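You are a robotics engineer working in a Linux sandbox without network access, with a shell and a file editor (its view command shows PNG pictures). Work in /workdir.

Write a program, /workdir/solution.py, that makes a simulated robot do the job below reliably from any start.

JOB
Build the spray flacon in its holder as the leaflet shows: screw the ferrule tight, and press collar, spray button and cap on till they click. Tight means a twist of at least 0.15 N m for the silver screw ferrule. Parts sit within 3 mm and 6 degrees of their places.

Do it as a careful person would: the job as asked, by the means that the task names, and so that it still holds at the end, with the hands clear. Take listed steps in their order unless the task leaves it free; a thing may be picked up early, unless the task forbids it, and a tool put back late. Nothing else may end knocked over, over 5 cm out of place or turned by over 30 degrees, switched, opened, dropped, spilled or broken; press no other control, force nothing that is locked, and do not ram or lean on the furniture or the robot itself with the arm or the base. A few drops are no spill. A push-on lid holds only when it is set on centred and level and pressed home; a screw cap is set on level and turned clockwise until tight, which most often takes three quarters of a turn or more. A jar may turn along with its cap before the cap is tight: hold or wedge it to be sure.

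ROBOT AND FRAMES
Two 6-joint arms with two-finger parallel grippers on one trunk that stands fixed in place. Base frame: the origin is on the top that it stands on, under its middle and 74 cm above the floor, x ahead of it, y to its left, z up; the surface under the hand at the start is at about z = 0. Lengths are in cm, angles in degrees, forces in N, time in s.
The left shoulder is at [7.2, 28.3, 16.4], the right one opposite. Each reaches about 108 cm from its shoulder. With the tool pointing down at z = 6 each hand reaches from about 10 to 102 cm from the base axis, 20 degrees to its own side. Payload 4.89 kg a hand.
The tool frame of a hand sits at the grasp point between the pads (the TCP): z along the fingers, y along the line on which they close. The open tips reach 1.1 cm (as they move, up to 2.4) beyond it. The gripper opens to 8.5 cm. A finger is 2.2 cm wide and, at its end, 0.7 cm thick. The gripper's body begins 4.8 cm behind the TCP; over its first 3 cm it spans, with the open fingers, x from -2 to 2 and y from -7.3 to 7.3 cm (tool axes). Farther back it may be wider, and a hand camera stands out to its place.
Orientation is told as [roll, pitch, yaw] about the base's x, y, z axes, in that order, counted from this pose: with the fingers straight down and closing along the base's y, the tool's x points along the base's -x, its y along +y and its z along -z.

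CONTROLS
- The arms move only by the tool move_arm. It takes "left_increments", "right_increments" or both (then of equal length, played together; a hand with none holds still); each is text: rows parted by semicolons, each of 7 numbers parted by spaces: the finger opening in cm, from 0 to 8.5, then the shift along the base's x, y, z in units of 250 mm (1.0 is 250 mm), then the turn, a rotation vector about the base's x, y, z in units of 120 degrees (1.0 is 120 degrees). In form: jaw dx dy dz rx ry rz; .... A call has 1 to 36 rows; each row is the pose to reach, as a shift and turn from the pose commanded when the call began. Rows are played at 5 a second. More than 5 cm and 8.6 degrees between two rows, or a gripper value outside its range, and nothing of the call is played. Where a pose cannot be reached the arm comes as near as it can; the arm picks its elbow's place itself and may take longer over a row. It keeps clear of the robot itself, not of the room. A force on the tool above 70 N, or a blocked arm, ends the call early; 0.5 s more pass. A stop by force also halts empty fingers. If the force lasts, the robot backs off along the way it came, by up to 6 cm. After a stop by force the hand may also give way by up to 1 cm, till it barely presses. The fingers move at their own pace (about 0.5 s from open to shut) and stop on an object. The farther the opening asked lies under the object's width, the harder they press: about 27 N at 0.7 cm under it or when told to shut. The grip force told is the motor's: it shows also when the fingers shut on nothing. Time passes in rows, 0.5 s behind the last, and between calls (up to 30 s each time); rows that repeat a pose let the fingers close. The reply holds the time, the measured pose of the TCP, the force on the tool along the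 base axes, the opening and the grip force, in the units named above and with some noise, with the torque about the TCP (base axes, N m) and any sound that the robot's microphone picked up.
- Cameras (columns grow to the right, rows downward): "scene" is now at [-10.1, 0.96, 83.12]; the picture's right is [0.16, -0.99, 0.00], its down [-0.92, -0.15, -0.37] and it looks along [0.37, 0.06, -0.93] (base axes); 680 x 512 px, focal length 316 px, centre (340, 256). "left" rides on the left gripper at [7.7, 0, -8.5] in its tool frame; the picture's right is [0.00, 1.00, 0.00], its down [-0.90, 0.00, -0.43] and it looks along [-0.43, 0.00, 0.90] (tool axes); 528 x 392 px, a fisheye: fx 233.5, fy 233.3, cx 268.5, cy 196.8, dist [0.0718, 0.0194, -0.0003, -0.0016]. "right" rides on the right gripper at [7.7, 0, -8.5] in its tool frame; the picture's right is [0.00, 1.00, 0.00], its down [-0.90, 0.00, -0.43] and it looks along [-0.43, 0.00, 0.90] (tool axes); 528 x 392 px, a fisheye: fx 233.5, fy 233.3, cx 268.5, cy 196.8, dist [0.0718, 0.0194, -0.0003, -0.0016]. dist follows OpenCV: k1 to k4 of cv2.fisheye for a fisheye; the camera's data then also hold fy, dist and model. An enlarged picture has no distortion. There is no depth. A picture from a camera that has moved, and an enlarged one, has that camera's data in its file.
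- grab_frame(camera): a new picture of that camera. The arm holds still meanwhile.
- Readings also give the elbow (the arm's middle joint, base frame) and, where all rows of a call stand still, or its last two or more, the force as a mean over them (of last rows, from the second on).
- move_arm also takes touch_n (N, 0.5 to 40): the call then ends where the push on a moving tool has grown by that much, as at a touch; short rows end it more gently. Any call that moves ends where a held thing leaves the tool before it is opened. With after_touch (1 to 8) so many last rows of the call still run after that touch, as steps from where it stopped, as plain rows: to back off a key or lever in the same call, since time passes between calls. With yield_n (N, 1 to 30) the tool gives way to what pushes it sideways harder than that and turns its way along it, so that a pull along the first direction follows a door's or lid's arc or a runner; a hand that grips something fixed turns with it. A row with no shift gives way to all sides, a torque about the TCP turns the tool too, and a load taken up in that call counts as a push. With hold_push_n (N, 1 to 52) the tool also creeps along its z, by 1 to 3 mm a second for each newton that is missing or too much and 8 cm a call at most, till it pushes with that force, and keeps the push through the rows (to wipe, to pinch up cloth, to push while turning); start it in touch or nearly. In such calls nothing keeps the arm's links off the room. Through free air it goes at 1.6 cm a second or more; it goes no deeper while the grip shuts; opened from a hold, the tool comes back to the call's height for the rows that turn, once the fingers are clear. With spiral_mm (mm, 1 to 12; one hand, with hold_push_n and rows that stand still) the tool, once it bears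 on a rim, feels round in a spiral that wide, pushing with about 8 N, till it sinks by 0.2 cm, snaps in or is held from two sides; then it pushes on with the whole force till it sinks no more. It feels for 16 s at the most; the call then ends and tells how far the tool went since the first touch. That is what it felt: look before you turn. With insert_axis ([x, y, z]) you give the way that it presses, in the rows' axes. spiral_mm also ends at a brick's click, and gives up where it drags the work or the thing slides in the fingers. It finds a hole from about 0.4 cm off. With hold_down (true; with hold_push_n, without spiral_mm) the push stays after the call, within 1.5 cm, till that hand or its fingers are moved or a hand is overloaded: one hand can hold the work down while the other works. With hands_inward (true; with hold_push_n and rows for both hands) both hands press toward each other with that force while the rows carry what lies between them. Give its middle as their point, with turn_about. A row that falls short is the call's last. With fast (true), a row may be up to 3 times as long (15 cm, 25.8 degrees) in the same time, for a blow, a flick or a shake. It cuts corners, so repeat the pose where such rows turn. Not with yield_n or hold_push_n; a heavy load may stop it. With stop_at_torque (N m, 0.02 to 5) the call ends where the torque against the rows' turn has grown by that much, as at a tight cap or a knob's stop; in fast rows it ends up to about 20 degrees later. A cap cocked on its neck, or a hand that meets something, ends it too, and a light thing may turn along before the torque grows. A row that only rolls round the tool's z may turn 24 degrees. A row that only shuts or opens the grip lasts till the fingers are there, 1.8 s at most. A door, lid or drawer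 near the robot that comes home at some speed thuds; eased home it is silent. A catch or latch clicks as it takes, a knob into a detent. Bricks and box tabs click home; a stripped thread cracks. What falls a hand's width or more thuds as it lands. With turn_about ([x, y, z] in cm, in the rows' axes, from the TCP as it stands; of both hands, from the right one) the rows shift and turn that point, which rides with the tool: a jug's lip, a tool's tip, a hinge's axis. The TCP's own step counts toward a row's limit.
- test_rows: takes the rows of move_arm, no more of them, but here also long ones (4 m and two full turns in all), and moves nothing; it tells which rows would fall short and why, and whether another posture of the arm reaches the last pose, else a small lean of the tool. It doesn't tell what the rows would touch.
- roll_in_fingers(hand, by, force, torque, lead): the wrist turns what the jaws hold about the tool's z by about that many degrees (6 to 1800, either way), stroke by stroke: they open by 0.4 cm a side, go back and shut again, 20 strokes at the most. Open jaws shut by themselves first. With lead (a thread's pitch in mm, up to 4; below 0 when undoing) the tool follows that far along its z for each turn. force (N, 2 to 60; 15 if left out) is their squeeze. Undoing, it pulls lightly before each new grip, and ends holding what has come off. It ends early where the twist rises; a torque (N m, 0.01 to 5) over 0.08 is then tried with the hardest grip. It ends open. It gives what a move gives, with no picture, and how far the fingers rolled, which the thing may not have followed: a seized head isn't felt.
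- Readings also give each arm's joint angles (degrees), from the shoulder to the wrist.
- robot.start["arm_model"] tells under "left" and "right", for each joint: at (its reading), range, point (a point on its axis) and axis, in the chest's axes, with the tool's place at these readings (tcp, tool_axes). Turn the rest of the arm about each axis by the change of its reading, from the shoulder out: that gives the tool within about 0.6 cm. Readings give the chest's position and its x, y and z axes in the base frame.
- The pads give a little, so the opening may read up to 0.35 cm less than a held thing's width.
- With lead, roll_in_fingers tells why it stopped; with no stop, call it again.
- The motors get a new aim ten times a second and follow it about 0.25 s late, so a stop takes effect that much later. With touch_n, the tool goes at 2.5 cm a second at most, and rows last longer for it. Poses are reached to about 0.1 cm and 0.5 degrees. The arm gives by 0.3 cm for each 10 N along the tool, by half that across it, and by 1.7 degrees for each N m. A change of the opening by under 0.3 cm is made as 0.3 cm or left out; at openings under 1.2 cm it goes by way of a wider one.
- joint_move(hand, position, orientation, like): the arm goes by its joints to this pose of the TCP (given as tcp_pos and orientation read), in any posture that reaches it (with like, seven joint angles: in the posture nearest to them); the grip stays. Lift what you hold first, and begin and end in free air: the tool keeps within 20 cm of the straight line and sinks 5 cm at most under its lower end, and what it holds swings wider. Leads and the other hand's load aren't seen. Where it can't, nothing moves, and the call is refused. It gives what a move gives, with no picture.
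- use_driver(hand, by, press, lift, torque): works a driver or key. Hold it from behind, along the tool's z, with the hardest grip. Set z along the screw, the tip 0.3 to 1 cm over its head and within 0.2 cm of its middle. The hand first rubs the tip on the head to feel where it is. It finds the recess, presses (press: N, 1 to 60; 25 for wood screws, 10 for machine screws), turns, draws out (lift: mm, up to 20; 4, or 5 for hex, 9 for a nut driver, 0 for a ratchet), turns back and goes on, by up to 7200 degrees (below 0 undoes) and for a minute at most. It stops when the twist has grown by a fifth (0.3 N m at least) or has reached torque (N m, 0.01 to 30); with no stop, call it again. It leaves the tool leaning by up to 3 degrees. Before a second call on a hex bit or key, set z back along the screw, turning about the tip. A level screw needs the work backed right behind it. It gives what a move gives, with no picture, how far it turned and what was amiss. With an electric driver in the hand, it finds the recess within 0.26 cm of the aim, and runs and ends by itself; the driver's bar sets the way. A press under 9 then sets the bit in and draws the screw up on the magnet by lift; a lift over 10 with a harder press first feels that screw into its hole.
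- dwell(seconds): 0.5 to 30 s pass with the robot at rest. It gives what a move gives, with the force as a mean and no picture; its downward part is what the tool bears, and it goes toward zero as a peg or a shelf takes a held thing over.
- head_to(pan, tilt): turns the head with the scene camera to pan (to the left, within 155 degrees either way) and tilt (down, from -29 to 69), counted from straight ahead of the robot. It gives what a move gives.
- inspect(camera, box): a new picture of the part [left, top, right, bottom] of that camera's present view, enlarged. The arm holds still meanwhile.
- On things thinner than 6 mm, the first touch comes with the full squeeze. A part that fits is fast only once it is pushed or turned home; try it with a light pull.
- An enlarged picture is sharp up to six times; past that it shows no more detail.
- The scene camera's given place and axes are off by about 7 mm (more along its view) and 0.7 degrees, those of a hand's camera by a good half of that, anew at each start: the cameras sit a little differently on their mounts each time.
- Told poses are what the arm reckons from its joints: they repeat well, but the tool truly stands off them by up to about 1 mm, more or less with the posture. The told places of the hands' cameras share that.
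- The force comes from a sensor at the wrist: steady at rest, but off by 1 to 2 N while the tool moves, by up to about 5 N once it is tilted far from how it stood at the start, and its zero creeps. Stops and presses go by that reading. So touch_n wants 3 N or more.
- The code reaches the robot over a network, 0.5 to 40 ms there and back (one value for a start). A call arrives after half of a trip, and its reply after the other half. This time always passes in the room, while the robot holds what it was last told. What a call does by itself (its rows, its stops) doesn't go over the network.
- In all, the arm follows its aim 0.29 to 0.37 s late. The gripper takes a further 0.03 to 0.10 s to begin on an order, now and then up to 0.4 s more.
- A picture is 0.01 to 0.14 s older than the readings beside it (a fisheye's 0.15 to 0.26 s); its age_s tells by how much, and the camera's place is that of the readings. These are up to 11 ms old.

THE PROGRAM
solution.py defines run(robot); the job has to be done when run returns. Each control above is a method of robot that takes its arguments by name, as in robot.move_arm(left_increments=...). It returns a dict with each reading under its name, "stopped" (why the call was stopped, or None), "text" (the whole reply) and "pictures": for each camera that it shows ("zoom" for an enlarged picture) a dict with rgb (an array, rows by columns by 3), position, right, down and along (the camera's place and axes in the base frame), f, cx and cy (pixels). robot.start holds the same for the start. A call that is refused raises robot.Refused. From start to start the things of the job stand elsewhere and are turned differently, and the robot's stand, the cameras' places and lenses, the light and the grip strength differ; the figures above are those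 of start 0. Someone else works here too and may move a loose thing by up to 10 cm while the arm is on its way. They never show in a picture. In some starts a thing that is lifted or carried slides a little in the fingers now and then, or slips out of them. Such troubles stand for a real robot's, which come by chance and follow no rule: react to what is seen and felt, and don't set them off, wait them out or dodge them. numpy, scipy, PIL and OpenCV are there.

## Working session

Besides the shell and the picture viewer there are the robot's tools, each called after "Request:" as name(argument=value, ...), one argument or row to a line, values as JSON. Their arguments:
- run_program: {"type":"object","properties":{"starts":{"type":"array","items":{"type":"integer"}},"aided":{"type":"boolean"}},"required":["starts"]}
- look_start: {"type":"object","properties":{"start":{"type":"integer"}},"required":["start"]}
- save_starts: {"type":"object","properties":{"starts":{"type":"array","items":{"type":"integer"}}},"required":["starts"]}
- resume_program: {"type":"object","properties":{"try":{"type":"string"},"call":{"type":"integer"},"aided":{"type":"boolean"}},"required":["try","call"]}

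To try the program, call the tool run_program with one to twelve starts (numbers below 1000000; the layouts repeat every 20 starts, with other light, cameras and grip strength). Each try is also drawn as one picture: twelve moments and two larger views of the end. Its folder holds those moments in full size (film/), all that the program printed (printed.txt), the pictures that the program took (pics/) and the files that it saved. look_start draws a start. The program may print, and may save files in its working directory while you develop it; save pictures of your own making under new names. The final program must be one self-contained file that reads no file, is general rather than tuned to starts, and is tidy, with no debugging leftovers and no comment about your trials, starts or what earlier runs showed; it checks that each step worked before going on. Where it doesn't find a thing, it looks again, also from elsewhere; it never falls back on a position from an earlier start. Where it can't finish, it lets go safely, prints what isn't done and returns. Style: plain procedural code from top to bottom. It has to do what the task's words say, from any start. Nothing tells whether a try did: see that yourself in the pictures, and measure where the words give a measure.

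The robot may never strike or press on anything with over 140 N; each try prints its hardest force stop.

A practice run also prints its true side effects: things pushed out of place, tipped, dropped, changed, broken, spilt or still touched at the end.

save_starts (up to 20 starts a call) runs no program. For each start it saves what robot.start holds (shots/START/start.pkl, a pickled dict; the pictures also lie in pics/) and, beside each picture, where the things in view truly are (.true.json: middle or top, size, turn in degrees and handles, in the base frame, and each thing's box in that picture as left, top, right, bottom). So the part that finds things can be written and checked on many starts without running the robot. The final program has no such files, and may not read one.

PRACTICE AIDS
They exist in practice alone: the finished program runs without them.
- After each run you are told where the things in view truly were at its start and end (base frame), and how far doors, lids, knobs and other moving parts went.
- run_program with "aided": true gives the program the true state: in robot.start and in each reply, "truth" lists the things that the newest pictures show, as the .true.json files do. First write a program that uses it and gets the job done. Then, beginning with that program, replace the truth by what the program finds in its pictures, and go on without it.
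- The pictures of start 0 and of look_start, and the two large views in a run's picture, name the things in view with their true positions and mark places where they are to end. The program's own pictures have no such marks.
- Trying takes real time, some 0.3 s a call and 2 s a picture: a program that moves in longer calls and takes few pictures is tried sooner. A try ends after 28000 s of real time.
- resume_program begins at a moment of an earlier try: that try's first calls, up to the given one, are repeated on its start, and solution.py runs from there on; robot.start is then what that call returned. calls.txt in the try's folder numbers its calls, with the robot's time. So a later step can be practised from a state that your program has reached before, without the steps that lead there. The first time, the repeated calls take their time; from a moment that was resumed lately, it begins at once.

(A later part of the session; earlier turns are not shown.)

```bash
cd /workdir && cat src/e_motion.py src/f_find.py
```

```text
# ---------------------------------------------------------------- moving
# A pose is (x, y, z, yaw, pitch) of the working hand; pitch 0 points the fingers straight down.

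def arm():
    return ARMS[STATE['hand']]


def other_hand():
    return 'left' if STATE['hand'] == 'right' else 'right'


def reading(name):
    return np.array(STATE['reply'][STATE['hand'] + '_' + name], float)


def frame(pose):
    return np.array(pose[:3], float), turn('ZY', pose[3:]) @ DOWN


def measured():
    return reading('tcp_pos'), turn('xyz', reading('orientation')) @ DOWN


def raised(pose, by):
    return np.add(pose, [0, 0, by, 0, 0])


def at_height(pose, z):
    return raised(pose, z - pose[2])


def adopt_measured_pose():
    joints = reading('joint angles')
    roughly = SIDE[STATE['hand']] * (joints[0] - joints[6])
    _, pitch, yaw = reading('orientation')
    pitch = next((p for p in (0, arm()['pose'][4]) if abs(pitch - p) < 3), pitch)
    arm().update(pose=np.r_[reading('tcp_pos'), roughly + wrap(yaw - roughly), pitch], aim=measured(), checks=0)


def trim_aim():
    """Draws the reckoned aim towards where the hand has come to rest in free air."""
    arm()['checks'] += 1
    gain = max(.3, 1 / arm()['checks'])
    (position, rotation), (goal, turned) = measured(), arm()['aim']
    twist = Rotation.from_matrix(rotation @ turned.T).as_rotvec(degrees=True)
    arm()['aim'] = goal + gain * (position - goal), spin(gain * twist) @ turned


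def waypoints(path, step, swing):
    poses = [arm()['pose']]
    for goal in path:
        change = goal - poses[-1]
        count = int(np.ceil(max(np.linalg.norm(change[:3]) / step, np.linalg.norm(change[3:]) / swing) - 1e-6))
        poses += [poses[-1] + change * (k + 1) / count for k in range(count)]
    return poses[1:]


def increments(poses):
    position, rotation = arm()['aim']
    rows = []
    for goal, turned in map(frame, poses):
        twist = Rotation.from_matrix(turned @ rotation.T).as_rotvec(degrees=True)
        rows.append(' '.join('%.5f' % v for v in (arm()['jaw'], *(goal - position) / 25, *twist / 120)))
    return {STATE['hand'] + '_increments': '; '.join(rows)}


def reachable(path):
    poses = waypoints(path, 12, 30) or [arm()['pose']]
    try:
        return 'fall short' not in STATE['robot'].test_rows(**increments(poses[-36:]))['text']
    except STATE['robot'].Refused:
        return False


def move(path=(), jaw=None, hold=0, step=4.5, swing=8., **options):
    """Moves the working hand through the poses; True if it got to the last one unhindered."""
    if jaw is not None:
        arm()['jaw'] = float(np.clip(jaw, 0, 8.5))
    poses = waypoints(path, step, swing)
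    poses += (poses[-1:] or [arm()['pose']]) * hold
    for first in range(0, len(poses), 36):
        chunk, before = poses[first:first + 36], arm()['pose']
        reply = STATE['reply'] = STATE['robot'].move_arm(**increments(chunk), **options)
        STATE['clicked'] |= 'heard: snap' in reply['text'] or 'heard: click' in reply['text']
        arm()['pose'], arm()['aim'] = chunk[-1], frame(chunk[-1])
        (position, rotation), (goal, turned) = measured(), arm()['aim']
        astray = np.linalg.norm(position - goal) > .25 or abs(rotation - turned).max() > .03
        if reply['stopped'] or astray or 'hold_push_n' in options:
            adopt_measured_pose()
            if 'touch_n' in options and np.allclose(np.delete(chunk[-1] - before, 2), 0):
                arm()['pose'] = at_height(before, position[2])
                arm()['aim'] = frame(arm()['pose'])
            return False
    return True


def glide(path, **options):
    """A move through free air that ends at rest."""
    if not move(path, hold=2, **options):
        return False
    trim_aim()
    return True


def look(point, half):
    """An enlarged picture round a point, so many pixels of the camera's own picture to each side."""
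    position, rotation = measured()
    axes, lens = arm()['camera']
    x, y, z = ((point - position) @ rotation - CAMERA) @ axes
    aside = np.hypot(x, y) + 1e-6
    pixel = [lens['cx'], lens['cy']] + lens['f'] * np.arctan2(aside, z) * np.array([x, y]) / aside
    corner = np.clip(pixel - half, 0, np.array(lens['rgb'].shape[1::-1]) - 2 * half)
    box = [int(v) for v in (*corner, *corner + 2 * half)]
    picture = STATE['robot'].inspect(camera=STATE['hand'], box=box)['pictures']['zoom']
    arm()['offsets'].append(picture['position'] - position - rotation @ CAMERA)
    picture = dict(picture, position=picture['position'] - np.median(arm()['offsets'], axis=0))
    return dict(make_view(picture, arm()['mount']), robot=fingers() + STATE['own body'])


def tip_reach(width):
    """How far the fingertips stand out beyond the tool's point at an opening."""
    return np.sqrt(5.715 ** 2 - (width / 2 - .6) ** 2) - 3.315


def fingers():
    """The two fingers as things, for what they hide."""
    position, rotation = measured()
    width = float(reading('grip_width'))
    return [('finger', position + rotation @ [0, side * (width / 2 + .4), tip_reach(width) - 2], rotation)
            for side in (-1, 1)]


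# ---------------------------------------------------------------- keeping clear

def heading(hand, point):
    """The direction in which the arm stretches when its wrist is over a point."""
    x, y = np.subtract(point[:2], ARMS[hand]['base'])
    return np.degrees(np.arctan2(y, x) - SIDE[hand] * np.arcsin(min(1, SHOULDER / np.hypot(x, y))))


def within_wrist(hand, point, yaw):
    """The yaw, give or take whole turns, that the wrist can reach over a point, or None."""
    offset = wrap(yaw - heading(hand, point))
    return heading(hand, point) + offset if abs(offset) < 166 else None


def hand_balls(hand, pose, jaw):
    """Balls (x, y, z, radius) that cover fingers, gripper, camera, wrist and the forearm's end."""
    tip, y = tip_reach(jaw), jaw / 2
    half = [(x, y + out, tip - back, r) for x in (-.65, .65)
            for out, back, r in ((.4, .45, .45), (.55, 1.5, .6), (.7, 2.6, .7), (1.2, 3.8, .9), (2.2, 5, 1.1))]
    half += [(0, 5.6, -6.5, 1.3), (0, 5.2, -8.5, 1.3), (0, 2.8, -6.6, 1.9)]
    balls = np.array(half + [(x, -y, z, r) for x, y, z, r in half]
                     + [(0, 0, z, 4) for z in (-10.5, -14, -18)] + [(7.7, 0, -9.5, 2.3), (5, 0, -12, 2)])
    position, rotation = frame(pose)
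    balls[:, :3] = balls[:, :3] @ rotation.T + position
    wrist = position - 24.2 * rotation[:, 2]
    forward, leftward, _ = turn('z', heading(hand, wrist)).T
    link = np.cross(rotation[:, 2], leftward)
    knuckle = wrist - 10 * link / np.linalg.norm(link)
    forearm = knuckle - SHOULDER * SIDE[hand] * leftward
    links = [wrist, knuckle, (knuckle + forearm) / 2, forearm, forearm - 8 * forward + [0, 0, 2]]
    return np.vstack([balls, np.c_[links, np.full(len(links), 5.)]])


def obstacles(*leave_out):
    """Columns (x, y, height) of the known things, and of the clutter with sloping and upright sides."""
    return [np.vstack([surface(thing) for thing in STATE['own body'] + all_but(*leave_out)]), *STATE['clutter']]


def gap(balls, columns):
    """The least distance between the balls and the columns."""
    near = columns[np.all((columns[:, :2] > balls[:, :2].min(0) - 8) & (columns[:, :2] < balls[:, :2].max(0) + 8), 1)]
    if not len(near):
        return 8
    apart = balls[:, None, :3] - near
    apart[..., 2] = np.maximum(apart[..., 2], 0)
    return (np.linalg.norm(apart, axis=2) - balls[:, 3:]).min()


def crowding(balls, columns):
    """Zero with room all round, and growing as the balls come near or into things."""
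    over_table = min(z - r for _, _, z, r in balls if r > 1.5)
    gaps = [over_table + .7] + [gap(balls, c) for c in columns]
    return sum(weight * max(0, 1.2 - room) for weight, room in zip((3, 3, 1.5, .3), gaps))


def map_clutter(known):
    """Marks whatever the survey shows besides bare table and the known things, as high as its pictures allow."""
    grid = table_grid(1.)
    heights = np.full(grid.shape[:2], 27.)
    pictured = np.zeros(grid.shape[:2], bool)
    for view in STATE['overviews']:
        tints(view)
        free = cv2.medianBlur((view['table'] | silhouette(view, known, .5)).astype(np.uint8), 5)
        pictured |= in_picture(view, project(view, grid))
        for z in range(0, 27, 2):
            heights = np.where(lookup(view, free, project(view, grid + [0, 0, z])), np.minimum(heights, z), heights)
    heights *= pictured
    sloping = np.minimum(heights, 2.8 * distance_transform_edt(heights > 0))
    STATE['clutter'] = [np.c_[grid[heights > 0][:, :2], h[heights > 0]] for h in (sloping, heights)]


def free_places(room):
    """Places on the table with nothing within so many centimetres."""
    columns = obstacles()
    return [np.array([x, y]) for x in range(16, 49, 4) for y in range(-34, 35, 4)
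            if min(gap(np.array([[x, y, 0, room]]), c) for c in columns) > 0]


def carried(pose, held):
    """A part, given in the hand's axes, where it is when the hand is at a pose."""
    name, middle, rotation = held
    position, turned = frame(pose)
    return name, position + turned @ middle, turned @ rotation


def route(goal, start=None):
    """The lowest path up, across and down to a pose that clears everything."""
    start, held = arm()['pose'] if start is None else start, STATE['held']
    columns = obstacles()
    for height in np.arange(max(start[2], goal[2]), 33, 3):
        clear = True
        for share in np.linspace(0, 1, int(np.linalg.norm((goal - start) * [1, 1, 0, .15, .3]) / 3) + 2):
            pose = at_height(start + (goal - start) * share, height)
            balls = hand_balls(STATE['hand'], pose, arm()['jaw'])
            if held:
                load = surface(carried(pose, held))
                balls = np.vstack([balls, np.c_[load, np.zeros(len(load))][::4]])
            clear = clear and gap(balls, columns[0]) > 1.4 and gap(balls, columns[1]) > 1.4
        if clear:
            break
    else:
        height = max(start[2], goal[2], 33)
    return [at_height(start, height), at_height(goal, height), goal]


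def travel(goal, jaw=None):
    """Goes to a pose through free air and comes to rest there."""
    goal = np.array(goal, float)
    if jaw is not None:
        arm()['jaw'] = min(jaw, 8.5)
    if glide(route(goal)):
        return True
    return not STATE['reply']['stopped'] and np.linalg.norm(arm()['pose'] - goal) < 3 and glide([goal])


def parking_path():
    """The arc on which the working arm swings outwards and back, out of the other's way."""
    side = SIDE[STATE['hand']]
    return [np.r_[arm()['base'] + (turn('z', -side * angle) @ [reach, SHOULDER * side, 0])[:2], 40, -side * angle, 0]
            for angle, reach in PARKING]


def park():
    if not move([at_height(arm()['pose'], 40)] + parking_path()):
        raise RuntimeError('the %s arm cannot get out of the way' % STATE['hand'])


def switch_to(hand):
    if hand != STATE['hand']:
        park()
        THINGS['holder'] = ARMS[hand].get('holder', THINGS['holder'])
        STATE['hand'] = hand
        move(parking_path()[::-1])


# ---------------------------------------------------------------- looking round

def all_but(*names):
    return [thing for name, thing in THINGS.items() if name not in names]


def yaw_of(thing):
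    """The direction of a standing thing's long side, or that in which a lying thing's foot points."""
    rotation = thing[2]
    x, y, _ = rotation[:, 0] if abs(rotation[2, 2]) > .7 else -rotation[:, 2]
    return np.degrees(np.arctan2(y, x))


def upright(thing):
    return thing[2][2, 2] > .95


def overviews(places, height):
    """Pictures from above those of the places that the working hand can get to, one after the other."""
    for x, y in places:
        pose = np.array([x, y, height, 0, 0.])
        if reachable(route(pose)) and travel(pose, jaw=8.5):
            yield look(np.array([x - 2, y, 0]), 125)


def risen_clear(pose, jaw, name):
    """A pose for looking at a part, raised till the hand has room there."""
    columns = obstacles(name)
    while crowding(hand_balls(STATE['hand'], pose, jaw), columns) > 1.2 and pose[2] < 30:
        pose = raised(pose, 2)
    return pose


def viewpoints(name, turns):
    """Stops where the hand is and then with the hand turned by each of the angles."""
    start = arm()['pose']
    yield
    for turned in turns:
        yaw = within_wrist(STATE['hand'], start, start[3] + turned)
        if yaw is None:
            continue
        pose = risen_clear(np.r_[start[:3], yaw, 0], arm()['jaw'], name)
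        if reachable(route(pose)) and travel(pose):
            yield


def in_clutter(thing):
    """Whether a place is one where the survey showed something else, while it showed this thing elsewhere."""
    return thing[0] in STATE['surveyed'] and gap(np.array([[*thing[1][:2], 0, 0]]), STATE['clutter'][1]) < .75


def best_sighting(views, name):
    """Where the pictures agree best that a thing is, or None; places where it was missed count less."""
    ways, least = (rests(name), .36) if STATE['upset'] else (rests(name)[:1], .42)
    found = [item for view in views for rest in ways for item in detect(view, rest, all_but(name) + view['robot'])]
    found = [(score - .1 * sum(np.linalg.norm(thing[1] - place) < 1.5 for place in STATE['missed']), thing)
             for score, thing in found]
    found = [(score, thing) for score, thing in found if score > least and not in_clutter(thing)]

    def support(item):
        return item[0] + .15 * sum(s for s, t in found if np.linalg.norm(t[1] - item[1][1]) < 1.5)

    return max(found, key=support)[1] if found else None


def calibrate():
    """Measures the holder and the working hand's camera together, from four sides."""
    holder = THINGS['holder']
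    x, y = holder[1][:2]
    views = []
    for dx, dy, yaw in ((-2, -5, 0), (-2, 5, 0), (0, 0, 90), (0, 0, -90)):
        point = np.array([x + dx, y + dy, max(15, stack_top() + 6)])
        if not travel([*point, heading(STATE['hand'], point) + wrap(yaw - heading(STATE['hand'], point)), 0], 8.5):
            continue
        views.append(look(holder[1], 85))
    if len(views) < 3:
        raise RuntimeError('the holder cannot be reached')
    fits = [fit_mount(views, holder, np.array([0, 0, depth, 0, 0, 0]), all_but('holder'))
            for depth in (-1.4, -.7, 0, .7)]
    _, mount, holder = max(fits, key=lambda fit: fit[0])
    score, mount, holder = fit_mount(views, holder, mount, all_but('holder'))
    if score < .5:
        raise RuntimeError('the holder is not seen clearly')
    arm()['mount'] = mount
    arm()['holder'] = THINGS['holder'] = holder


def survey():
    """Finds the holder, the pump's stand and the loose parts, and maps everything else."""
    views = STATE['overviews'] = list(overviews(SURVEY, 36))
    for name in ('holder', 'sleeve', 'cap', 'plate', 'collar', 'insert', 'stand', 'flacon', 'ferrule', 'button'):
        thing = best_sighting(views, name)
        if thing is not None:
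            THINGS[name] = thing
        elif name in ('holder', 'stand'):
            search_for(name)
        if name == 'stand':
            THINGS['pump'] = pump_in_stand()
        if name == 'holder':
            map_clutter(all_but())
            calibrate()
            for view in views:
                remount(view, arm()['mount'])
    STATE['surveyed'] = dict(THINGS)
    map_clutter(all_but())
    switch_to(other_hand())
    calibrate()


def pump_in_stand():
    return 'pump', np.r_[THINGS['stand'][1][:2], PUMP_FOOT + length('pump') / 2], np.eye(3)


def perch(name, point):
    """The part on its seat or in its stand, if a point is above that; else None."""
    places = [shifted(seated(name), [0, 0, CATCHES.get(name, 0), 0, 0, 0])] + [pump_in_stand()] * (name == 'pump')
    return next((thing for thing in places if np.linalg.norm(thing[1][:2] - point[:2]) < 1.5), None)


def search_for(name):
    """Looks for a thing whose place is not known: first under the hand, then everywhere with both hands."""
    THINGS.pop(name, None)
    here = arm()['pose'][:2]
    places = [here] + sorted(SURVEY + WIDER_SURVEY, key=lambda place: np.linalg.norm(place - here))
    for hand in (STATE['hand'], other_hand()):
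        switch_to(hand)
        for count, view in enumerate(overviews(places, 28)):
            STATE['upset'] |= count > 3
            thing = best_sighting([view], name)
            if thing is not None:
                THINGS[name] = thing
                if name not in STATE['surveyed']:
                    map_clutter([thing, *STATE['surveyed'].values()])
                return
    raise RuntimeError('the %s is not to be found' % name)


def sight(view, name):
    """A part's exact place in a close picture, where it is expected or elsewhere, as (quality, thing)."""
    thing = THINGS[name]
    if name == 'pump' and np.linalg.norm(thing[1][:2] - THINGS['stand'][1][:2]) < 1.5:
        THINGS['stand'] = locate(view, THINGS['stand'], 1., all_but('stand', name))[1]
    others = all_but(name) + view['robot']
    if perch(name, thing[1]):
        lifts = np.arange(0, 2.1, .4) if STATE['upset'] else [0]
        fits = [locate(view, shifted(perch(name, thing[1]), [0, 0, lift, 0, 0, 0]), .5, others) for lift in lifts]
        score, thing = max(fits, key=lambda fit: fit[0] - .03 * fit[1][1][2])
        return score * (score > .35), thing
    covered = silhouette(view, others, .3)

    def settled(thing):
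        thing = likeliest_rest(view, thing, others) if STATE['upset'] else locate(view, thing, .8, others)[1]
        return quality(view, thing, covered), thing

    score, thing = settled(thing)
    elsewhere = best_sighting([view], name) if score < .42 else None
    return max((score, thing), settled(elsewhere), key=lambda fit: fit[0]) if elsewhere else (score, thing)


def ring_harmonic(view, thing, radii, height, order, image):
    """The angle at which a pattern with so many repeats round a thing's axis peaks, and its strength."""
    name, middle, rotation = thing
    angles = np.radians(np.arange(0, 360, 3))
    ring = np.c_[np.cos(angles), np.sin(angles), 0 * angles]
    points = np.array([r * ring + [0, 0, height - length(name) / 2] for r in radii]) @ rotation.T + middle
    wave = (lookup(view, image, project(view, points)).mean(0) * np.exp(1j * order * angles)).mean()
    return np.degrees(np.angle(wave)) / order, abs(wave)


def nozzle_direction(view, button):
    """The direction of the light nozzle on the button's side, or None if it faces away."""
    _, middle, _ = button
    towards = view['eye'] - middle
    angles = np.degrees(np.arctan2(towards[1], towards[0])) + np.arange(-75, 76)
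    light = view['root'].min(2)

    def band(z, spread):
        around = np.radians(angles[:, None] + np.linspace(-spread, spread, 5))
        points = np.dstack([.7 * np.cos(around), .7 * np.sin(around), np.full(around.shape, z - .66)]) + middle
        return lookup(view, light, project(view, points)).mean(1)

    contrast = (band(.82, 7) + band(.95, 14) + band(1.06, 7)) / 3 - np.maximum(band(.4, 10), band(.55, 10))
    if contrast.max() < 1.:
        return None
    peak = (contrast > contrast.max() / 2) & (abs(angles - angles[contrast.argmax()]) < 30)
    angle = np.average(angles[peak], weights=contrast[peak])
    return angle if abs(angle - angles.mean()) < 52 else None
```

```bash
cd /workdir && cat src/g_pick.py
```

```text
# ---------------------------------------------------------------- picking up

def pad_prism(name):
    """The prism of a part on which the pads bear."""
    return max((p for p in SHAPES[name] if p[5] and p[1] > TIPS[name] + .1), key=lambda p: p[2])


def ways_across(thing):
    """The yaws at which the fingers close squarely on a part, as (yaw, width between the pads, cost)."""
    name, _, rotation = thing
    prism = pad_prism(name) if upright(thing) else max(SHAPES[name], key=lambda p: p[2])
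    if is_round(name):
        yaws = range(0, 360, 15) if abs(rotation[2, 2]) > .95 else yaw_of(thing) + np.array([0, 180])
        return [(yaw, 2 * prism[2], 0) for yaw in yaws]
    return [(np.degrees(np.arctan2(-x, y)) + half, 2 * prism[2 + axis], .8 * (axis == 0))
            for axis, (x, y, z) in enumerate(rotation.T[:2]) if abs(z) < .5 for half in (0, 180)]


def grasp_pose(thing, yaw, width, pitch=0, after=0):
    """The hand's pose on a part; its fingers also stay off the table if it sets it down at the pitch after."""
    name, middle, rotation = thing
    axes = frame([0, 0, 0, yaw, pitch])[1]
    if upright(thing) and not pitch:
        tips = middle + [0, 0, TIPS[name] - length(name) / 2]
    else:
        low, high = pad_prism(name)[:2]
        tips = middle + (.35 * low + .65 * high - length(name) / 2) * rotation[:, 2] + 1.2 * axes[:, 2]
        for up in (axes @ frame([0, 0, 0, yaw, p])[1][2] for p in (after, pitch)):
            lowest = tips @ up - 1.15 * abs(axes[:, 0] @ up)
            tips = tips + up * max(0, (surface(thing) @ up).min() + .25 - lowest)
    return np.r_[tips - tip_reach(width) * axes[:, 2], yaw, pitch]


def rated(hand, pose, width, columns):
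    """A pose as (cost, pose), with a yaw that the wrist allows; it costs by crowding and by the arm's stretch."""
    position, axes = frame(pose)
    wrist = position - 24 * axes[:, 2]
    yaw = within_wrist(hand, wrist, pose[3])
    if yaw is None:
        return np.inf, pose
    pose = np.r_[position, yaw, pose[4]]
    stretch = abs(np.linalg.norm(wrist[:2] - ARMS[hand]['base']) - 52)
    awkward = max(0, stretch - 18) / 20 + 2 * (stretch > 30)
    balls = hand_balls(hand, pose, width + 1.4)
    return crowding(balls, columns) + awkward if gap(balls, columns[1]) > -.8 else np.inf, pose


def grasps(hand, thing, columns, tipping=False):
    """The ways to take a part as (cost, pose, width, pitch to set it down at), the best first.

    Tipping ones take it aslant, so that it can be set down up to a quarter turn nearer to upright.
    """
    options = []
    for yaw, width, cost in ways_across(thing):
        x, _, z = thing[2][:, 2] @ turn('z', yaw)
        lean = np.degrees(np.arctan2(x, z))
        if tipping:
            pitches = [(15 + tip / 2, 15 - tip / 2, 0) for tip in ([lean] if abs(lean) < 135 else [-90, 90])]
        else:
            pitches = [(pitch, pitch, 3 * (pitch != 0)) for pitch in (0, -25, 30, 50)]
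        for pitch, after, extra in pitches:
            strain, pose = rated(hand, grasp_pose(thing, yaw, width, pitch, after), width, columns)
            options.append((cost + extra + strain + abs(pose[3] - ARMS[hand]['pose'][3]) / 1000, pose, width, after))
    return sorted((option for option in options if option[0] < np.inf), key=lambda option: option[0])


def hover_over(pose, thing):
    return at_height(pose, max(pose[2] + 3, surface(thing)[:, 2].max() + 5.5))


def choose_grasp(thing, final_turn=None):
    """The best grasp that an arm can reach; final_turn is a turn that the part must get on its way.

    The other arm takes over where it does clearly better.
    """
    columns = obstacles(thing[0])
    options = []
    for hand in ARMS:
        for cost, pose, width, _ in grasps(hand, thing, columns):
            if final_turn is not None:
                cost += abs(wrap(pose[3] + final_turn)) / 300
                cost += 9 * (abs(wrap(pose[3] + final_turn - heading(hand, THINGS['holder'][1]))) > 155)
            options.append((cost + .7 * (hand != STATE['hand']), hand, pose, width))
    options.sort(key=lambda option: option[0])
    for low, high in ((0, 1), (1, 3), (3, 6)):
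        band = [option for option in options if low <= option[0] - options[0][0] < high]
        for hand in dict.fromkeys(option[1] for option in band):
            switch_to(hand)
            for _, _, pose, width in (option for option in band if option[1] == hand):
                if reachable(route(hover_over(pose, thing)) + [pose]):
                    return pose, width
    raise RuntimeError('the %s is out of reach' % thing[0])


def approach(name):
    """Brings a hand over a part and measures the part from there; returns the grasp's pose and width."""
    STATE['missed'] = []
    for _ in range(10):
        if name not in THINGS:
            search_for(name)
        expected = THINGS[name]
        pose, width = choose_grasp(expected)
        travel(risen_clear(hover_over(pose, expected), width + 1.4, name), jaw=width + 1.4)
        score, thing = 0, None
        for _ in viewpoints(name, (120, -120)):
            score, thing = max((score, thing), sight(look(expected[1], 110), name), key=lambda fit: fit[0])
            if score > .42:
                break
        if score < .24:
            STATE['missed'].append(THINGS.pop(name)[1])
            continue
        THINGS[name] = thing
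        turned = 0 if is_round(name) and abs(thing[2][2, 2]) > .95 else wrap(yaw_of(thing) - yaw_of(expected), 180)
        same_rest = abs(thing[2][2] - expected[2][2]).max() < .3
        if same_rest and np.linalg.norm(thing[1] - expected[1]) < 1.2 and abs(turned) < 12:
            return grasp_pose(thing, pose[3] + turned, width, pose[4], pose[4]), width
    raise RuntimeError('the %s cannot be made out' % name)


def holds(width, slack=.4):
    return abs(reading('grip_width') - width) < slack and reading('grip_force') > 8


def close_look(thing):
    return look(thing[1], int(np.clip(20 * max(radius(thing[0]), length(thing[0]) / 2) + 25, 44, 120)))


def between_fingers(thing):
    """The part as a picture shows it between the open fingers, or None if it is not there."""
    score, seen = locate(close_look(thing), thing, .3, all_but(thing[0]) + fingers())
    return seen if score > .3 and np.linalg.norm(seen[1] - thing[1]) < .4 else None


def close_on(thing, pose, width, roughly=False):
    """Goes down to a grasp and shuts the fingers; True if they hold the part.

    A part that has fallen is taken roughly: its look and its width need not be just as reckoned.
    """
    above = max(pose[2], surface(thing)[:, 2].max() + tip_reach(width)) + .6 + roughly
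    arrived = travel(at_height(pose, above), jaw=width + 1.4)
    seen = arrived and move([pose], step=.5, hold=2, touch_n=6) and (between_fingers(thing) or roughly and thing)
    if seen:
        move(jaw=0, hold=2)
        if holds(width, .6 * width if roughly else .4):
            name, middle, rotation = seen
            position, turned = measured()
            STATE['held'] = name, (middle - position) @ turned * [1, 0, 1], turned.T @ rotation
            STATE['width'] = float(reading('grip_width')) if roughly else width
            STATE['taken at'] = pose
            del THINGS[name]
            return True
        move(jaw=width + 1.4, hold=2)
    move([hover_over(arm()['pose'], thing)])
    return False


def in_hand():
    position, rotation = measured()
    name, middle, turned = STATE['held']
    return name, position + rotation @ middle, rotation @ turned


def still_held():
    """False if the part has left the fingers; it may then have dropped onto its seat or into its stand."""
    if STATE['held'] and not holds(STATE['width']):
        name, middle, _ = in_hand()
        print('The %s has slipped out of the fingers.' % name)
        STATE.update(held=None, upset=True)
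        if perch(name, middle):
            THINGS[name] = perch(name, middle)
    return STATE['held'] is not None


def let_go():
    """Opens the fingers where the part stands and lifts them clear of it."""
    thing = THINGS[STATE['held'][0]] = in_hand()
    STATE['held'] = None
    move(jaw=STATE['width'] + 1.4, hold=2)
    glide([at_height(arm()['pose'], max(arm()['pose'][2], surface(thing)[:, 2].max()) + 4.5)])


# ---------------------------------------------------------------- setting down and standing up

def settings(hand, held, start, width, pitch, columns):
    """The poses that set a part down at a pitch on free table, the upright pump in its stand; the best first."""
    name = held[0]
    tilt = carried([0, 0, 0, 0, pitch], held)[2][2, 2]
    if name == 'pump' and tilt > .95:
        places = [np.r_[THINGS['stand'][1][:2], PUMP_FOOT]]
        columns = obstacles('stand', name)
    else:
        places = [np.r_[place, 0] for place in free_places(6) or free_places(4)
                  if np.linalg.norm(place - start[:2]) > 3]
    options = []
    for yaw in range(0, 360, 30):
        thing = carried([0, 0, 0, yaw, pitch], held)
        foot = np.r_[thing[1][:2], surface(thing)[:, 2].min()]
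        for place in places:
            cost, pose = rated(hand, np.r_[place - foot, yaw, pitch], width, columns)
            if cost < .6 and abs(tilt) < .7 and pitch == start[4]:
                cost += min([1] + [option[0] for option in grasps(hand, carried(pose, held), columns, True)]) / 2
            options.append((cost + np.linalg.norm((pose - start) * [1, 1, 0, .3, 0]) / 200, pose))
    return [pose for cost, pose in sorted(options, key=lambda option: option[0]) if cost < 1.2]


def set_down(pose):
    """Lowers the held part till it is borne, and lets go."""
    name = STATE['held'][0]
    if travel(raised(pose, 9 if name == 'pump' else 1.5)) and still_held():
        move([raised(pose, -1)], step=.3, touch_n=4)
        if still_held():
            let_go()
            THINGS[name] = shifted(THINGS[name], [0, 0, -surface(THINGS[name])[:, 2].min(), 0, 0, 0])
            THINGS[name] = perch(name, THINGS[name][1]) or THINGS[name]


def relocate(hand, thing, options):
    """Takes a part in the first of the ways that has room to set it down again; False if none has."""
    name, middle, rotation = thing
    columns = obstacles(name)
    for _, grasp, width, pitch in options:
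        position, axes = frame(grasp)
        ends = settings(hand, (name, (middle - position) @ axes, axes.T @ rotation), grasp, width, pitch, columns)
        if not ends:
            continue
        switch_to(hand)
        way_in = route(hover_over(grasp, thing)) + [grasp]
        if not reachable(way_in):
            continue
        end = next((end for end in ends[:20] if reachable(way_in + route(end, raised(grasp, 4)))), None)
        if end is None:
            continue
        if close_on(thing, grasp, width, STATE['upset']):
            move([raised(grasp, 4)], step=2)
            if still_held():
                set_down(end)
        return True
    return False


def foot_end_checked(thing):
    """The lying cap, turned end for end if the end that faces the camera is not the one assumed."""
    name, middle, rotation = thing
    pose = arm()['pose']
    travel(pose - np.r_[turn('z', pose[3]) @ [4, 0, 0], 0, 0])
    view = look(middle, 70)
    facing = np.sign((view['eye'] - middle) @ rotation[:, 2])
    face = [[r * np.cos(a), r * np.sin(a), facing * length(name) / 2] for r in (.2, .5, .8) for a in range(25)]
    open_end = np.median(lookup(view, tints(view)[..., 2], project(view, face @ rotation.T + middle))) < -1.15
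    if open_end == (facing > 0):
        thing = name, middle, turn('z', 180) @ rotation
    return refine(view, thing, flat_freedom(thing), all_but(name))[1]


def leaning(thing):
    """Whether a part that may have fallen is so near to another thing that it may rest against it."""
    balls = np.pad(surface(thing), ((0, 0), (0, 1)))
    return STATE['upset'] and not perch(thing[0], thing[1]) and gap(balls, obstacles(thing[0])[0]) < .6


def rearrange(name, pose, width):
    """Tips a part towards upright; where there is no room for that, carries it into the open as it is."""
    thing = THINGS[name]
    if not upright(thing) and not leaning(thing):
        if name == 'cap' and abs(thing[2][2, 2]) < .7:
            thing = THINGS[name] = foot_end_checked(thing)
        for hand in (STATE['hand'], other_hand()):
            if relocate(hand, thing, [way for way in grasps(hand, thing, obstacles(name), True)[:4] if way[0] < .8]):
                return
        pose, width = choose_grasp(thing)
    if not relocate(STATE['hand'], thing, [(0, pose, width, pose[4])]):
        raise RuntimeError('there is no room to set the %s down' % name)


def find_mark(name):
    """Sets the standing button's or cap's rotation by its nozzle or its flower."""
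    for _ in viewpoints(name, (120, -120, 60, -60, 180)):
        view = look(THINGS[name][1], 44)
        thing = locate(view, (name, THINGS[name][1], np.eye(3)), .3, all_but(name))[1]
        if name == 'cap':
            angle = ring_harmonic(view, thing, (.6, .75, .9), length(name), 6, view['root'][..., 1])[0]
        else:
            angle = nozzle_direction(view, thing)
        if angle is not None:
            THINGS[name] = name, THINGS[name][1], turn('z', angle)
            return True
    return False


def pick_up(name):
    """Takes a part from above, upright; False if this go did not end with it in the fingers."""
    pose, width = approach(name)
    ready = upright(THINGS[name]) and not leaning(THINGS[name])
    if ready and not pose[4] and name in ('button', 'cap'):
        if not find_mark(name):
            STATE['upset'] = True
            return False
        if name == 'button':
            pose, width = choose_grasp(THINGS[name], 180 - yaw_of(THINGS[name]))
    if pose[4] or not ready:
        rearrange(name, pose, width)
        return False
    if not close_on(THINGS[name], pose, width):
        return False
    move([raised(pose, 9 if name == 'pump' else 1.5)], step=2)
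    return still_held()
```

```bash
cd /workdir && cat src/h_build.py; cat dev/st.py; cat dev/hooks.py; cat dev/drop2.py
```

```text
# ---------------------------------------------------------------- building

def stack_top():
    return max([length('holder')] + [SEATS[name] + length(name) for name in STATE['built']])


def seated(name, yaw=None):
    """The part at its place on what is built so far."""
    holder = THINGS['holder']
    shift, turned = STATE['lean']
    yaw = yaw_of(holder) + turned if yaw is None else yaw
    return name, np.r_[holder[1][:2] + shift, SEATS[name] + length(name) / 2], turn('z', yaw)


def built_things():
    return [THINGS[name] for name in ['holder'] + STATE['built']]


def pose_for(middle, yaw):
    """The hand's pose that brings the held part's middle to a point."""
    return np.r_[middle - carried([0, 0, 0, yaw, 0], STATE['held'])[1], yaw, 0]


def placing_pose(name):
    """The hand's pose that puts the held part on its seat, turned as the leaflet shows it."""
    hand, target = STATE['hand'], seated(name)
    own = yaw_of(carried([0, 0, 0, 0, 0], STATE['held']))
    front = 180 + wrap(yaw_of(target) - 90, 180)
    if name == 'ferrule':
        yaws = [heading(hand, target[1]) + 150]
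    elif name == 'button':
        yaws = front - own + np.array([0, 4, -4, 15, -15])
    elif name == 'cap':
        yaws = front - own + np.arange(0, 360, 60)
    elif is_round(name):
        yaws = np.arange(0, 360, 30)
    else:
        yaws = yaw_of(target) - own + np.array([0, 180])
    columns = obstacles('holder')
    options = []
    for rank, yaw in enumerate(yaws):
        yaw = within_wrist(hand, target[1], yaw)
        if yaw is not None:
            pose = pose_for(target[1], yaw)
            cost = crowding(hand_balls(hand, raised(pose, 1), STATE['width'] + 1.4), columns)
            options.append((rank if name == 'button' else cost + abs(yaw - arm()['pose'][3]) / 1000, pose))
    return min(options, key=lambda option: option[0])[1]


def above_seat():
    """How far the held part's foot is above its seat."""
    name, middle, _ = in_hand()
    return middle[2] - length(name) / 2 - SEATS[name]


def measure_in_hand():
    """Corrects from a picture where the part sits in the fingers, in which it may have slid down."""
    position, rotation = measured()
    thing = name, middle, _ = in_hand()
    view = close_look(thing)
    freedom = [[*rotation[:, 1] / 10, 0, 0, 0], [0, 0, .5, 0, 0, 0]] + [[0, 0, 0, 0, 0, 3]] * (not is_round(name))
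    others = fingers() + built_things()
    fits = [refine(view, shifted(thing, [0, 0, -slid, 0, 0, 0]), freedom, others) for slid in np.arange(0, 1.3, .25)]
    score, thing = max(fits, key=lambda fit: fit[0] - .05 * abs(fit[1][1][2] - middle[2]))
    nozzle = nozzle_direction(view, thing) if name == 'button' else None
    if nozzle is not None and abs(wrap(nozzle - yaw_of(thing))) < 20:
        thing = name, thing[1], turn('z', nozzle)
    if score > .3:
        STATE['held'] = name, (thing[1] - position) @ rotation, rotation.T @ thing[2]


def sink(name):
    """Lowers the held part till it is borne; True if that is at its seat, or its catch or thread."""
    for force in (5, 9):
        move([raised(arm()['pose'], -above_seat() + CATCHES.get(name, 0) - .6)], step=.3, touch_n=force)
        if not still_held():
            return False
        if above_seat() < CATCHES.get(name, 0) + .2:
            return True
    measure_in_hand()
    return above_seat() < CATCHES.get(name, 0) + .2


def find_seat(name, yaw):
    """Sinks the held part onto its seat; where it catches on a rim, tries again beside that place."""
    for dx, dy in ((0, 0), (0, 0), (.1, 0), (-.1, 0), (0, .1), (0, -.1)):
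        goal = pose_for(seated(name)[1] + [dx, dy, 0], yaw)
        glide([at_height(goal, arm()['pose'][2])])
        if sink(name):
            return True
        if not still_held():
            return False
        move([raised(arm()['pose'], .3)])
    move([at_height(pose_for(seated(name)[1], yaw), arm()['pose'][2])])
    move(hold=3, hold_push_n=8, spiral_mm=4)
    return still_held() and sink(name)


def press_home():
    """Presses the held part down till it clicks."""
    for force in (14, 24, 34):
        if not STATE['clicked'] and still_held():
            move([raised(arm()['pose'], -max(above_seat(), 0) - .2 - force / STIFFNESS)], step=.2, touch_n=force)
    return STATE['clicked']


def stroke(by, **options):
    """Turns the gripped ferrule; how far it went clockwise, and whether the twist stopped it."""
    start = arm()['pose']
    move([start - [0, 0, 0, by, 0]], **options)
    return start[3] - arm()['pose'][3], 'torque' in str(STATE['reply']['stopped'])


def grip_afresh(wound):
    """Opens, winds the wrist that far anticlockwise from its middle and takes the ferrule again."""
    move(jaw=STATE['width'] + 1.4, hold=1)
    ferrule = shifted(seated('ferrule'), [0, 0, .2, 0, 0, 0])
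    glide([grasp_pose(ferrule, heading(STATE['hand'], ferrule[1]) + wound, STATE['width'])], swing=20)
    move(jaw=0, hold=2)
    return holds(STATE['width'])


def screw_tight():
    """Turns the ferrule clockwise, stroke by stroke, till the twist is well over what tight asks."""
    turned, snug = 0, False
    for _ in range(12):
        if snug:
            more, stopped = stroke(90, swing=3, stop_at_torque=TIGHT)
        else:
            more, stopped = stroke(288, swing=8, hold_push_n=4, stop_at_torque=.08)
        turned += more
        if snug and stopped:
            if turned > THREAD_ANGLE * .7:
                return True
            # Binding so early means that it is cocked: back it off till it lies level again.
            while turned > -45 and grip_afresh(-150):
                turned += min(-45, stroke(max(-288, -turned - 60), swing=8)[0])
            turned = 0
        snug = stopped and not snug
        if not grip_afresh(150):
            break
    let_go()
    raise RuntimeError('the ferrule does not get tight')


def put_on(name):
    """Sets the held part on its seat and makes it fast; True if that is done."""
    goal = placing_pose(name)
    arrived = travel(raised(goal, stack_top() - SEATS[name] + 1.5))
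    if not still_held() or not arrived:
        return False
    measure_in_hand()
    yaw = placing_pose(name)[3] if name == 'button' or not is_round(name) else goal[3]
    STATE['clicked'] = False
    if not find_seat(name, yaw):
        return False
    if name == 'ferrule':
        return screw_tight()
    return press_home() if name in CLICKING else True


def check_seat(name):
    """Looks at the part just let go; if it sits right, its place guides the next one."""
    expected = seated(name)
    for _ in viewpoints(name, (90, -90, 180)):
        others = built_things() + fingers()
        view = look(expected[1] + [0, 0, length(name) / 2 - 1], 70)
        score, thing = locate(view, expected, .25, others)
        shift = thing[1][:2] - THINGS['holder'][1][:2]
        if score > .35 and np.linalg.norm(shift) < .33:
            STATE['lean'] = np.clip(shift, -.13, .13), wrap(yaw_of(thing) - yaw_of(THINGS['holder']), 180)
            return True
    return False


def put_aside():
    """Lifts the held part off the flacon and stands it on free table, the pump in its stand."""
    STATE['upset'] = True
    move([raised(arm()['pose'], max(1, stack_top() + 1.5 - surface(in_hand())[:, 2].min()))], step=1.5)
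    if still_held():
        start = arm()['pose']
        ends = settings(STATE['hand'], STATE['held'], start, STATE['width'], start[4], obstacles())
        set_down(next((end for end in ends[:30] if reachable(route(end))), STATE['taken at']))


def mount(name):
    """Picks a part up and puts it on, again and again till it sits."""
    for _ in range(12):
        if pick_up(name) and put_on(name):
            let_go()
            if check_seat(name) or name in CATCHES:
                THINGS[name] = seated(name)
                STATE['built'].append(name)
                return
            STATE['upset'] = True
        elif still_held():
            put_aside()
    raise RuntimeError('the %s does not go on' % name)


def set_up(robot):
    start = robot.start
    THINGS.clear()
    STATE.update(robot=robot, reply=start, held=None, width=0, clicked=False, built=[], overviews=[], surveyed={},
                 lean=(np.zeros(2), 0), clutter=[np.zeros((0, 3))] * 2, upset=False, missed=[])
    for hand in ('left', 'right'):
        STATE['hand'] = hand
        lens = start['pictures'][hand]
        camera = measured()[1].T @ np.c_[lens['right'], lens['down'], lens['along']], lens
        ARMS[hand] = {'jaw': 8.5, 'pose': np.zeros(5), 'mount': np.zeros(6), 'camera': camera, 'offsets': [],
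                      'base': np.add(start['arm_model'][hand]['point'][0], start['chest position'])[:2]}
        adopt_measured_pose()
        if hand == 'left':
            park()
    feet = [('mast', (0, 0))] + [('arm base', ARMS[hand]['base']) for hand in ARMS]
    STATE['own body'] = [(name, np.r_[xy, length(name) / 2], np.eye(3)) for name, xy in feet]
    move([at_height(arm()['pose'], 36)])


def run(robot):
    set_up(robot)
    try:
        survey()
        for name in ORDER:
            mount(name)
    except (RuntimeError, robot.Refused) as trouble:
        print('Stopped: %s.' % trouble)
        if still_held():
            put_aside()
    move([raised(arm()['pose'], 8)])
    missing = [name for name in ORDER if name not in STATE['built']]
    print('Not mounted: %s.' % ', '.join(missing) if missing else 'The flacon is built.')
exec(open('/workdir/dev/lib.py').read())
def state(run,i=None):
    L=getrun(run); S=[l for l in L if l['who']=='calibrate'][-1]; l=L[i] if i is not None else S
    mount=[x for x in L if x['who']=='calibrate'][3:]
    m=next((x['mount'] for x in L[8:] if x['hand']=='right'),np.zeros(6))
    THINGS.clear(); THINGS.update(l['things'])
    STATE.update(hand=l['hand'],built=l['built'],held=None,lean=l['lean'],upset=False,missed=[],tried=[],surveyed=dict(S['things']),overviews=[remount(getview(x),m) for x in L[:4]])
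    ARMS.update(left=dict(base=np.array([6.,41.6]),pose=np.zeros(5),jaw=8),right=dict(base=np.array([6.,-41.6]),pose=np.zeros(5),jaw=8))
    STATE['own body']=[(n,np.r_[xy,length(n)/2],np.eye(3)) for n,xy in (('mast',(0,0)),('arm base',(6,41.6)),('arm base',(6,-41.6)))]
    map_clutter(list(S['things'].values())); return L
def px(p): return int(300-4.5*p[1]),int(345-4.5*p[0])
def draw():
    im=np.full((390,600,3),255,np.uint8); C=obstacles()
    for c,col in ((C[2],0),(C[1],1),(C[0],2)):
        for p in c:
            g=int(230-p[2]*8); colr=[(g,g,255),(255,g,g),(0,150,0)][col]
            x,y=px(p); r=[3,2,1][col]; cv2.rectangle(im,(x-r,y-r),(x+r-1,y+r-1),colr,-1)
    return im
RUNS='021_start60 018_start41 019_start42 019_start43 019_start44 019_start45 019_start46 019_start47 020_start48 020_start49 020_start50 020_start51 020_start52 023_start53 023_start54 022_start55 022_start56 023_start57 023_start58'.split()


# ================= DEV HOOKS =================
import pickle, time, sys, traceback
np.set_printoptions(suppress=True, linewidth=250, precision=2)
LOG = []
def _t(): return '%6.1f' % STATE['reply'].get('t', 0)
def _say(*a): print(_t(), *a)
def _fmt(x):
    if isinstance(x, tuple) and len(x) == 3 and isinstance(x[0], str) and isinstance(x[2], np.ndarray) and x[2].ndim == 2:
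        return '%s@%s y%.1f t%.1f' % (x[0], np.round(x[1], 2), yaw_of(x), np.degrees(np.arccos(np.clip(x[2][2, 2], -1, 1))))
    if isinstance(x, list) and len(x) > 3: return '[..]'
    if isinstance(x, (tuple, list)): return '(' + ', '.join(map(_fmt, x)) + ')'
    if isinstance(x, (float, np.floating)): return '%.2f' % x
    if isinstance(x, dict): return 'view'
    return str(x)
def _trace(name, args=False):
    f = globals()[name]
    def g(*a, **k):
        r = f(*a, **k)
        _say(name, _fmt(a) if args else '', '->', _fmt(r))
        return r
    globals()[name] = g
_move = move
def move(path=(), **k):
    n0 = STATE.get('calls', 0)
    r = _move(path, **k); R = STATE['reply']; h = STATE['hand']
    extra = [l[:200] for l in R['text'].split('\n') if not l.startswith(('t:', 'left_', 'right_', 'chest', 'head ', 'left joints', 'right joints', 'truth', 'stops so far'))]
    extra = [l.replace('the force on the tool changed by as much as was asked', 'TOUCH').replace("the commanded pose now lies on the row's line, as far along as the tool got", '') for l in extra]
    _say('   mv', h[0], np.array(path[-1]) if len(path) else '', {a: b for a, b in k.items() if a not in ('hold', 'step', 'swing')}, '' if r else 'STOP', R[h + '_tcp_pos'], R[h + '_orientation'], 'F', R[h + '_wrist_force'], 'T', R[h + '_torque'][2], 'w', R[h + '_grip_width'], R[h + '_grip_force'], extra or '')
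    return r
_look = look
def look(point, half):
    v = _look(point, half)
    LOG.append(dict(who=sys._getframe(2 if sys._getframe(1).f_code.co_name == 'close_look' else 1).f_code.co_name, told=v['told'], f=v['f'], centre=v['centre'], mount=arm()['mount'], hand=STATE['hand'], tool=measured(), width=float(reading('grip_width')),
                    things=dict(THINGS), held=STATE['held'], built=list(STATE['built']), lean=STATE['lean'], t=STATE['reply']['t'], truth=STATE.get('truth')))
    near = sorted(STATE.get('truth') or [], key=lambda t: np.linalg.norm(np.subtract(t['centre'], point)[:2]))[:1] if LOG[-1]['who'] == 'approach' else []
    _say('look #%d' % (len(LOG) - 1), LOG[-1]['who'], *[(t['name'], t['centre'], t['tilt']) for t in near])
    return v
_refine = refine
def refine(view, thing, *a, **k):
    r = _refine(view, thing, *a, **k); who = sys._getframe(1).f_code.co_name
    who = sys._getframe(2).f_code.co_name if who == 'locate' else who
    if who not in ('detect', 'fit_mount', 'likeliest_rest', 'settled', 'sight', '<listcomp>', 'measure_in_hand', 'between_fingers_'): _say('   refine', who, '%.2f' % r[0], _fmt(r[1]), 'd', r[1][1] - thing[1])
    return r
_reachable = reachable
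def reachable(path):
    r = _reachable(path)
    if not r: _say('   unreachable', STATE['hand'], path[-1])
    return r
for _n in TRACE: _trace(_n, True)
_mih = measure_in_hand
def measure_in_hand():
    a = in_hand(); _mih(); b = in_hand(); _say('   in hand', _fmt(b), 'd', b[1] - a[1], 'dyaw %.1f' % wrap(yaw_of(b) - yaw_of(a)), 'above %.2f' % above_seat(), [(t['centre'], t['tilt']) for t in STATE.get('truth') or [] if a[0] in t['name']])
_calibrate = calibrate
def calibrate():
    _calibrate(); _say('calibrated', STATE['hand'], np.round(arm()['mount'], 3), _fmt(arm()['holder']))
_run = run
def run(robot):
    inspect = robot.inspect
    class Spy:
        start = robot.start; Refused = robot.Refused
        def __getattr__(self, n):
            f = getattr(robot, n)
            def g(**k):
                r = f(**k)
                if n == 'inspect': STATE['truth'] = r.get('truth')
                return r
            return g
    t0 = time.time(); c0 = time.process_time()
    out = sys.stdout; sys.stdout = open('trace.txt', 'w')
    try: _run(Spy())
    except Exception: traceback.print_exc(file=sys.stdout); print('Stopped: CRASH', traceback.format_exc()[-300:].replace('\n', ' '))
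    finally:
        sys.stdout.close(); sys.stdout = out
        pickle.dump(dict(log=LOG, clutter=STATE['clutter']), open('log.pkl', 'wb'))
        print(''.join(l for l in open('trace.txt') if l.startswith(('Stopped', 'Not m', 'The fl'))).strip(), STATE.get('drops', ''), [l.split()[1] for l in open('trace.txt') if 'has slipped' in l], 'real %d cpu %d' % (time.time() - t0, time.process_time() - c0))

# ================= DROP TEST (dev) =================
_travel0 = travel
DROPS = {}
def travel(goal, jaw=None):
    if STATE['held'] and sys._getframe(1).f_code.co_name == 'put_on':
        if not DROPS:
            rng = np.random.default_rng(int(abs(STATE['robot'].start['left_tcp_pos'][0]) * 100) + int(STATE['robot'].start['pictures']['left']['rgb'].sum()) % 1000)
            DROPS.update({n: rng.uniform(.15, 1) for n in rng.choice(ORDER, NDROP, replace=False)}, plan=0)
        name = STATE['held'][0]
        if name in DROPS:
            poses = waypoints(route(np.array(goal, float)), 4.5, 8)
            move(poses[:int(np.ceil(DROPS.pop(name) * len(poses)))])
            _say('DROP', _fmt(in_hand())); STATE['drops'] = STATE.get('drops', []) + [name]
            move(jaw=STATE['width'] + 1.5, hold=4); move(jaw=0, hold=2)
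            return False
    return _travel0(goal, jaw)
```

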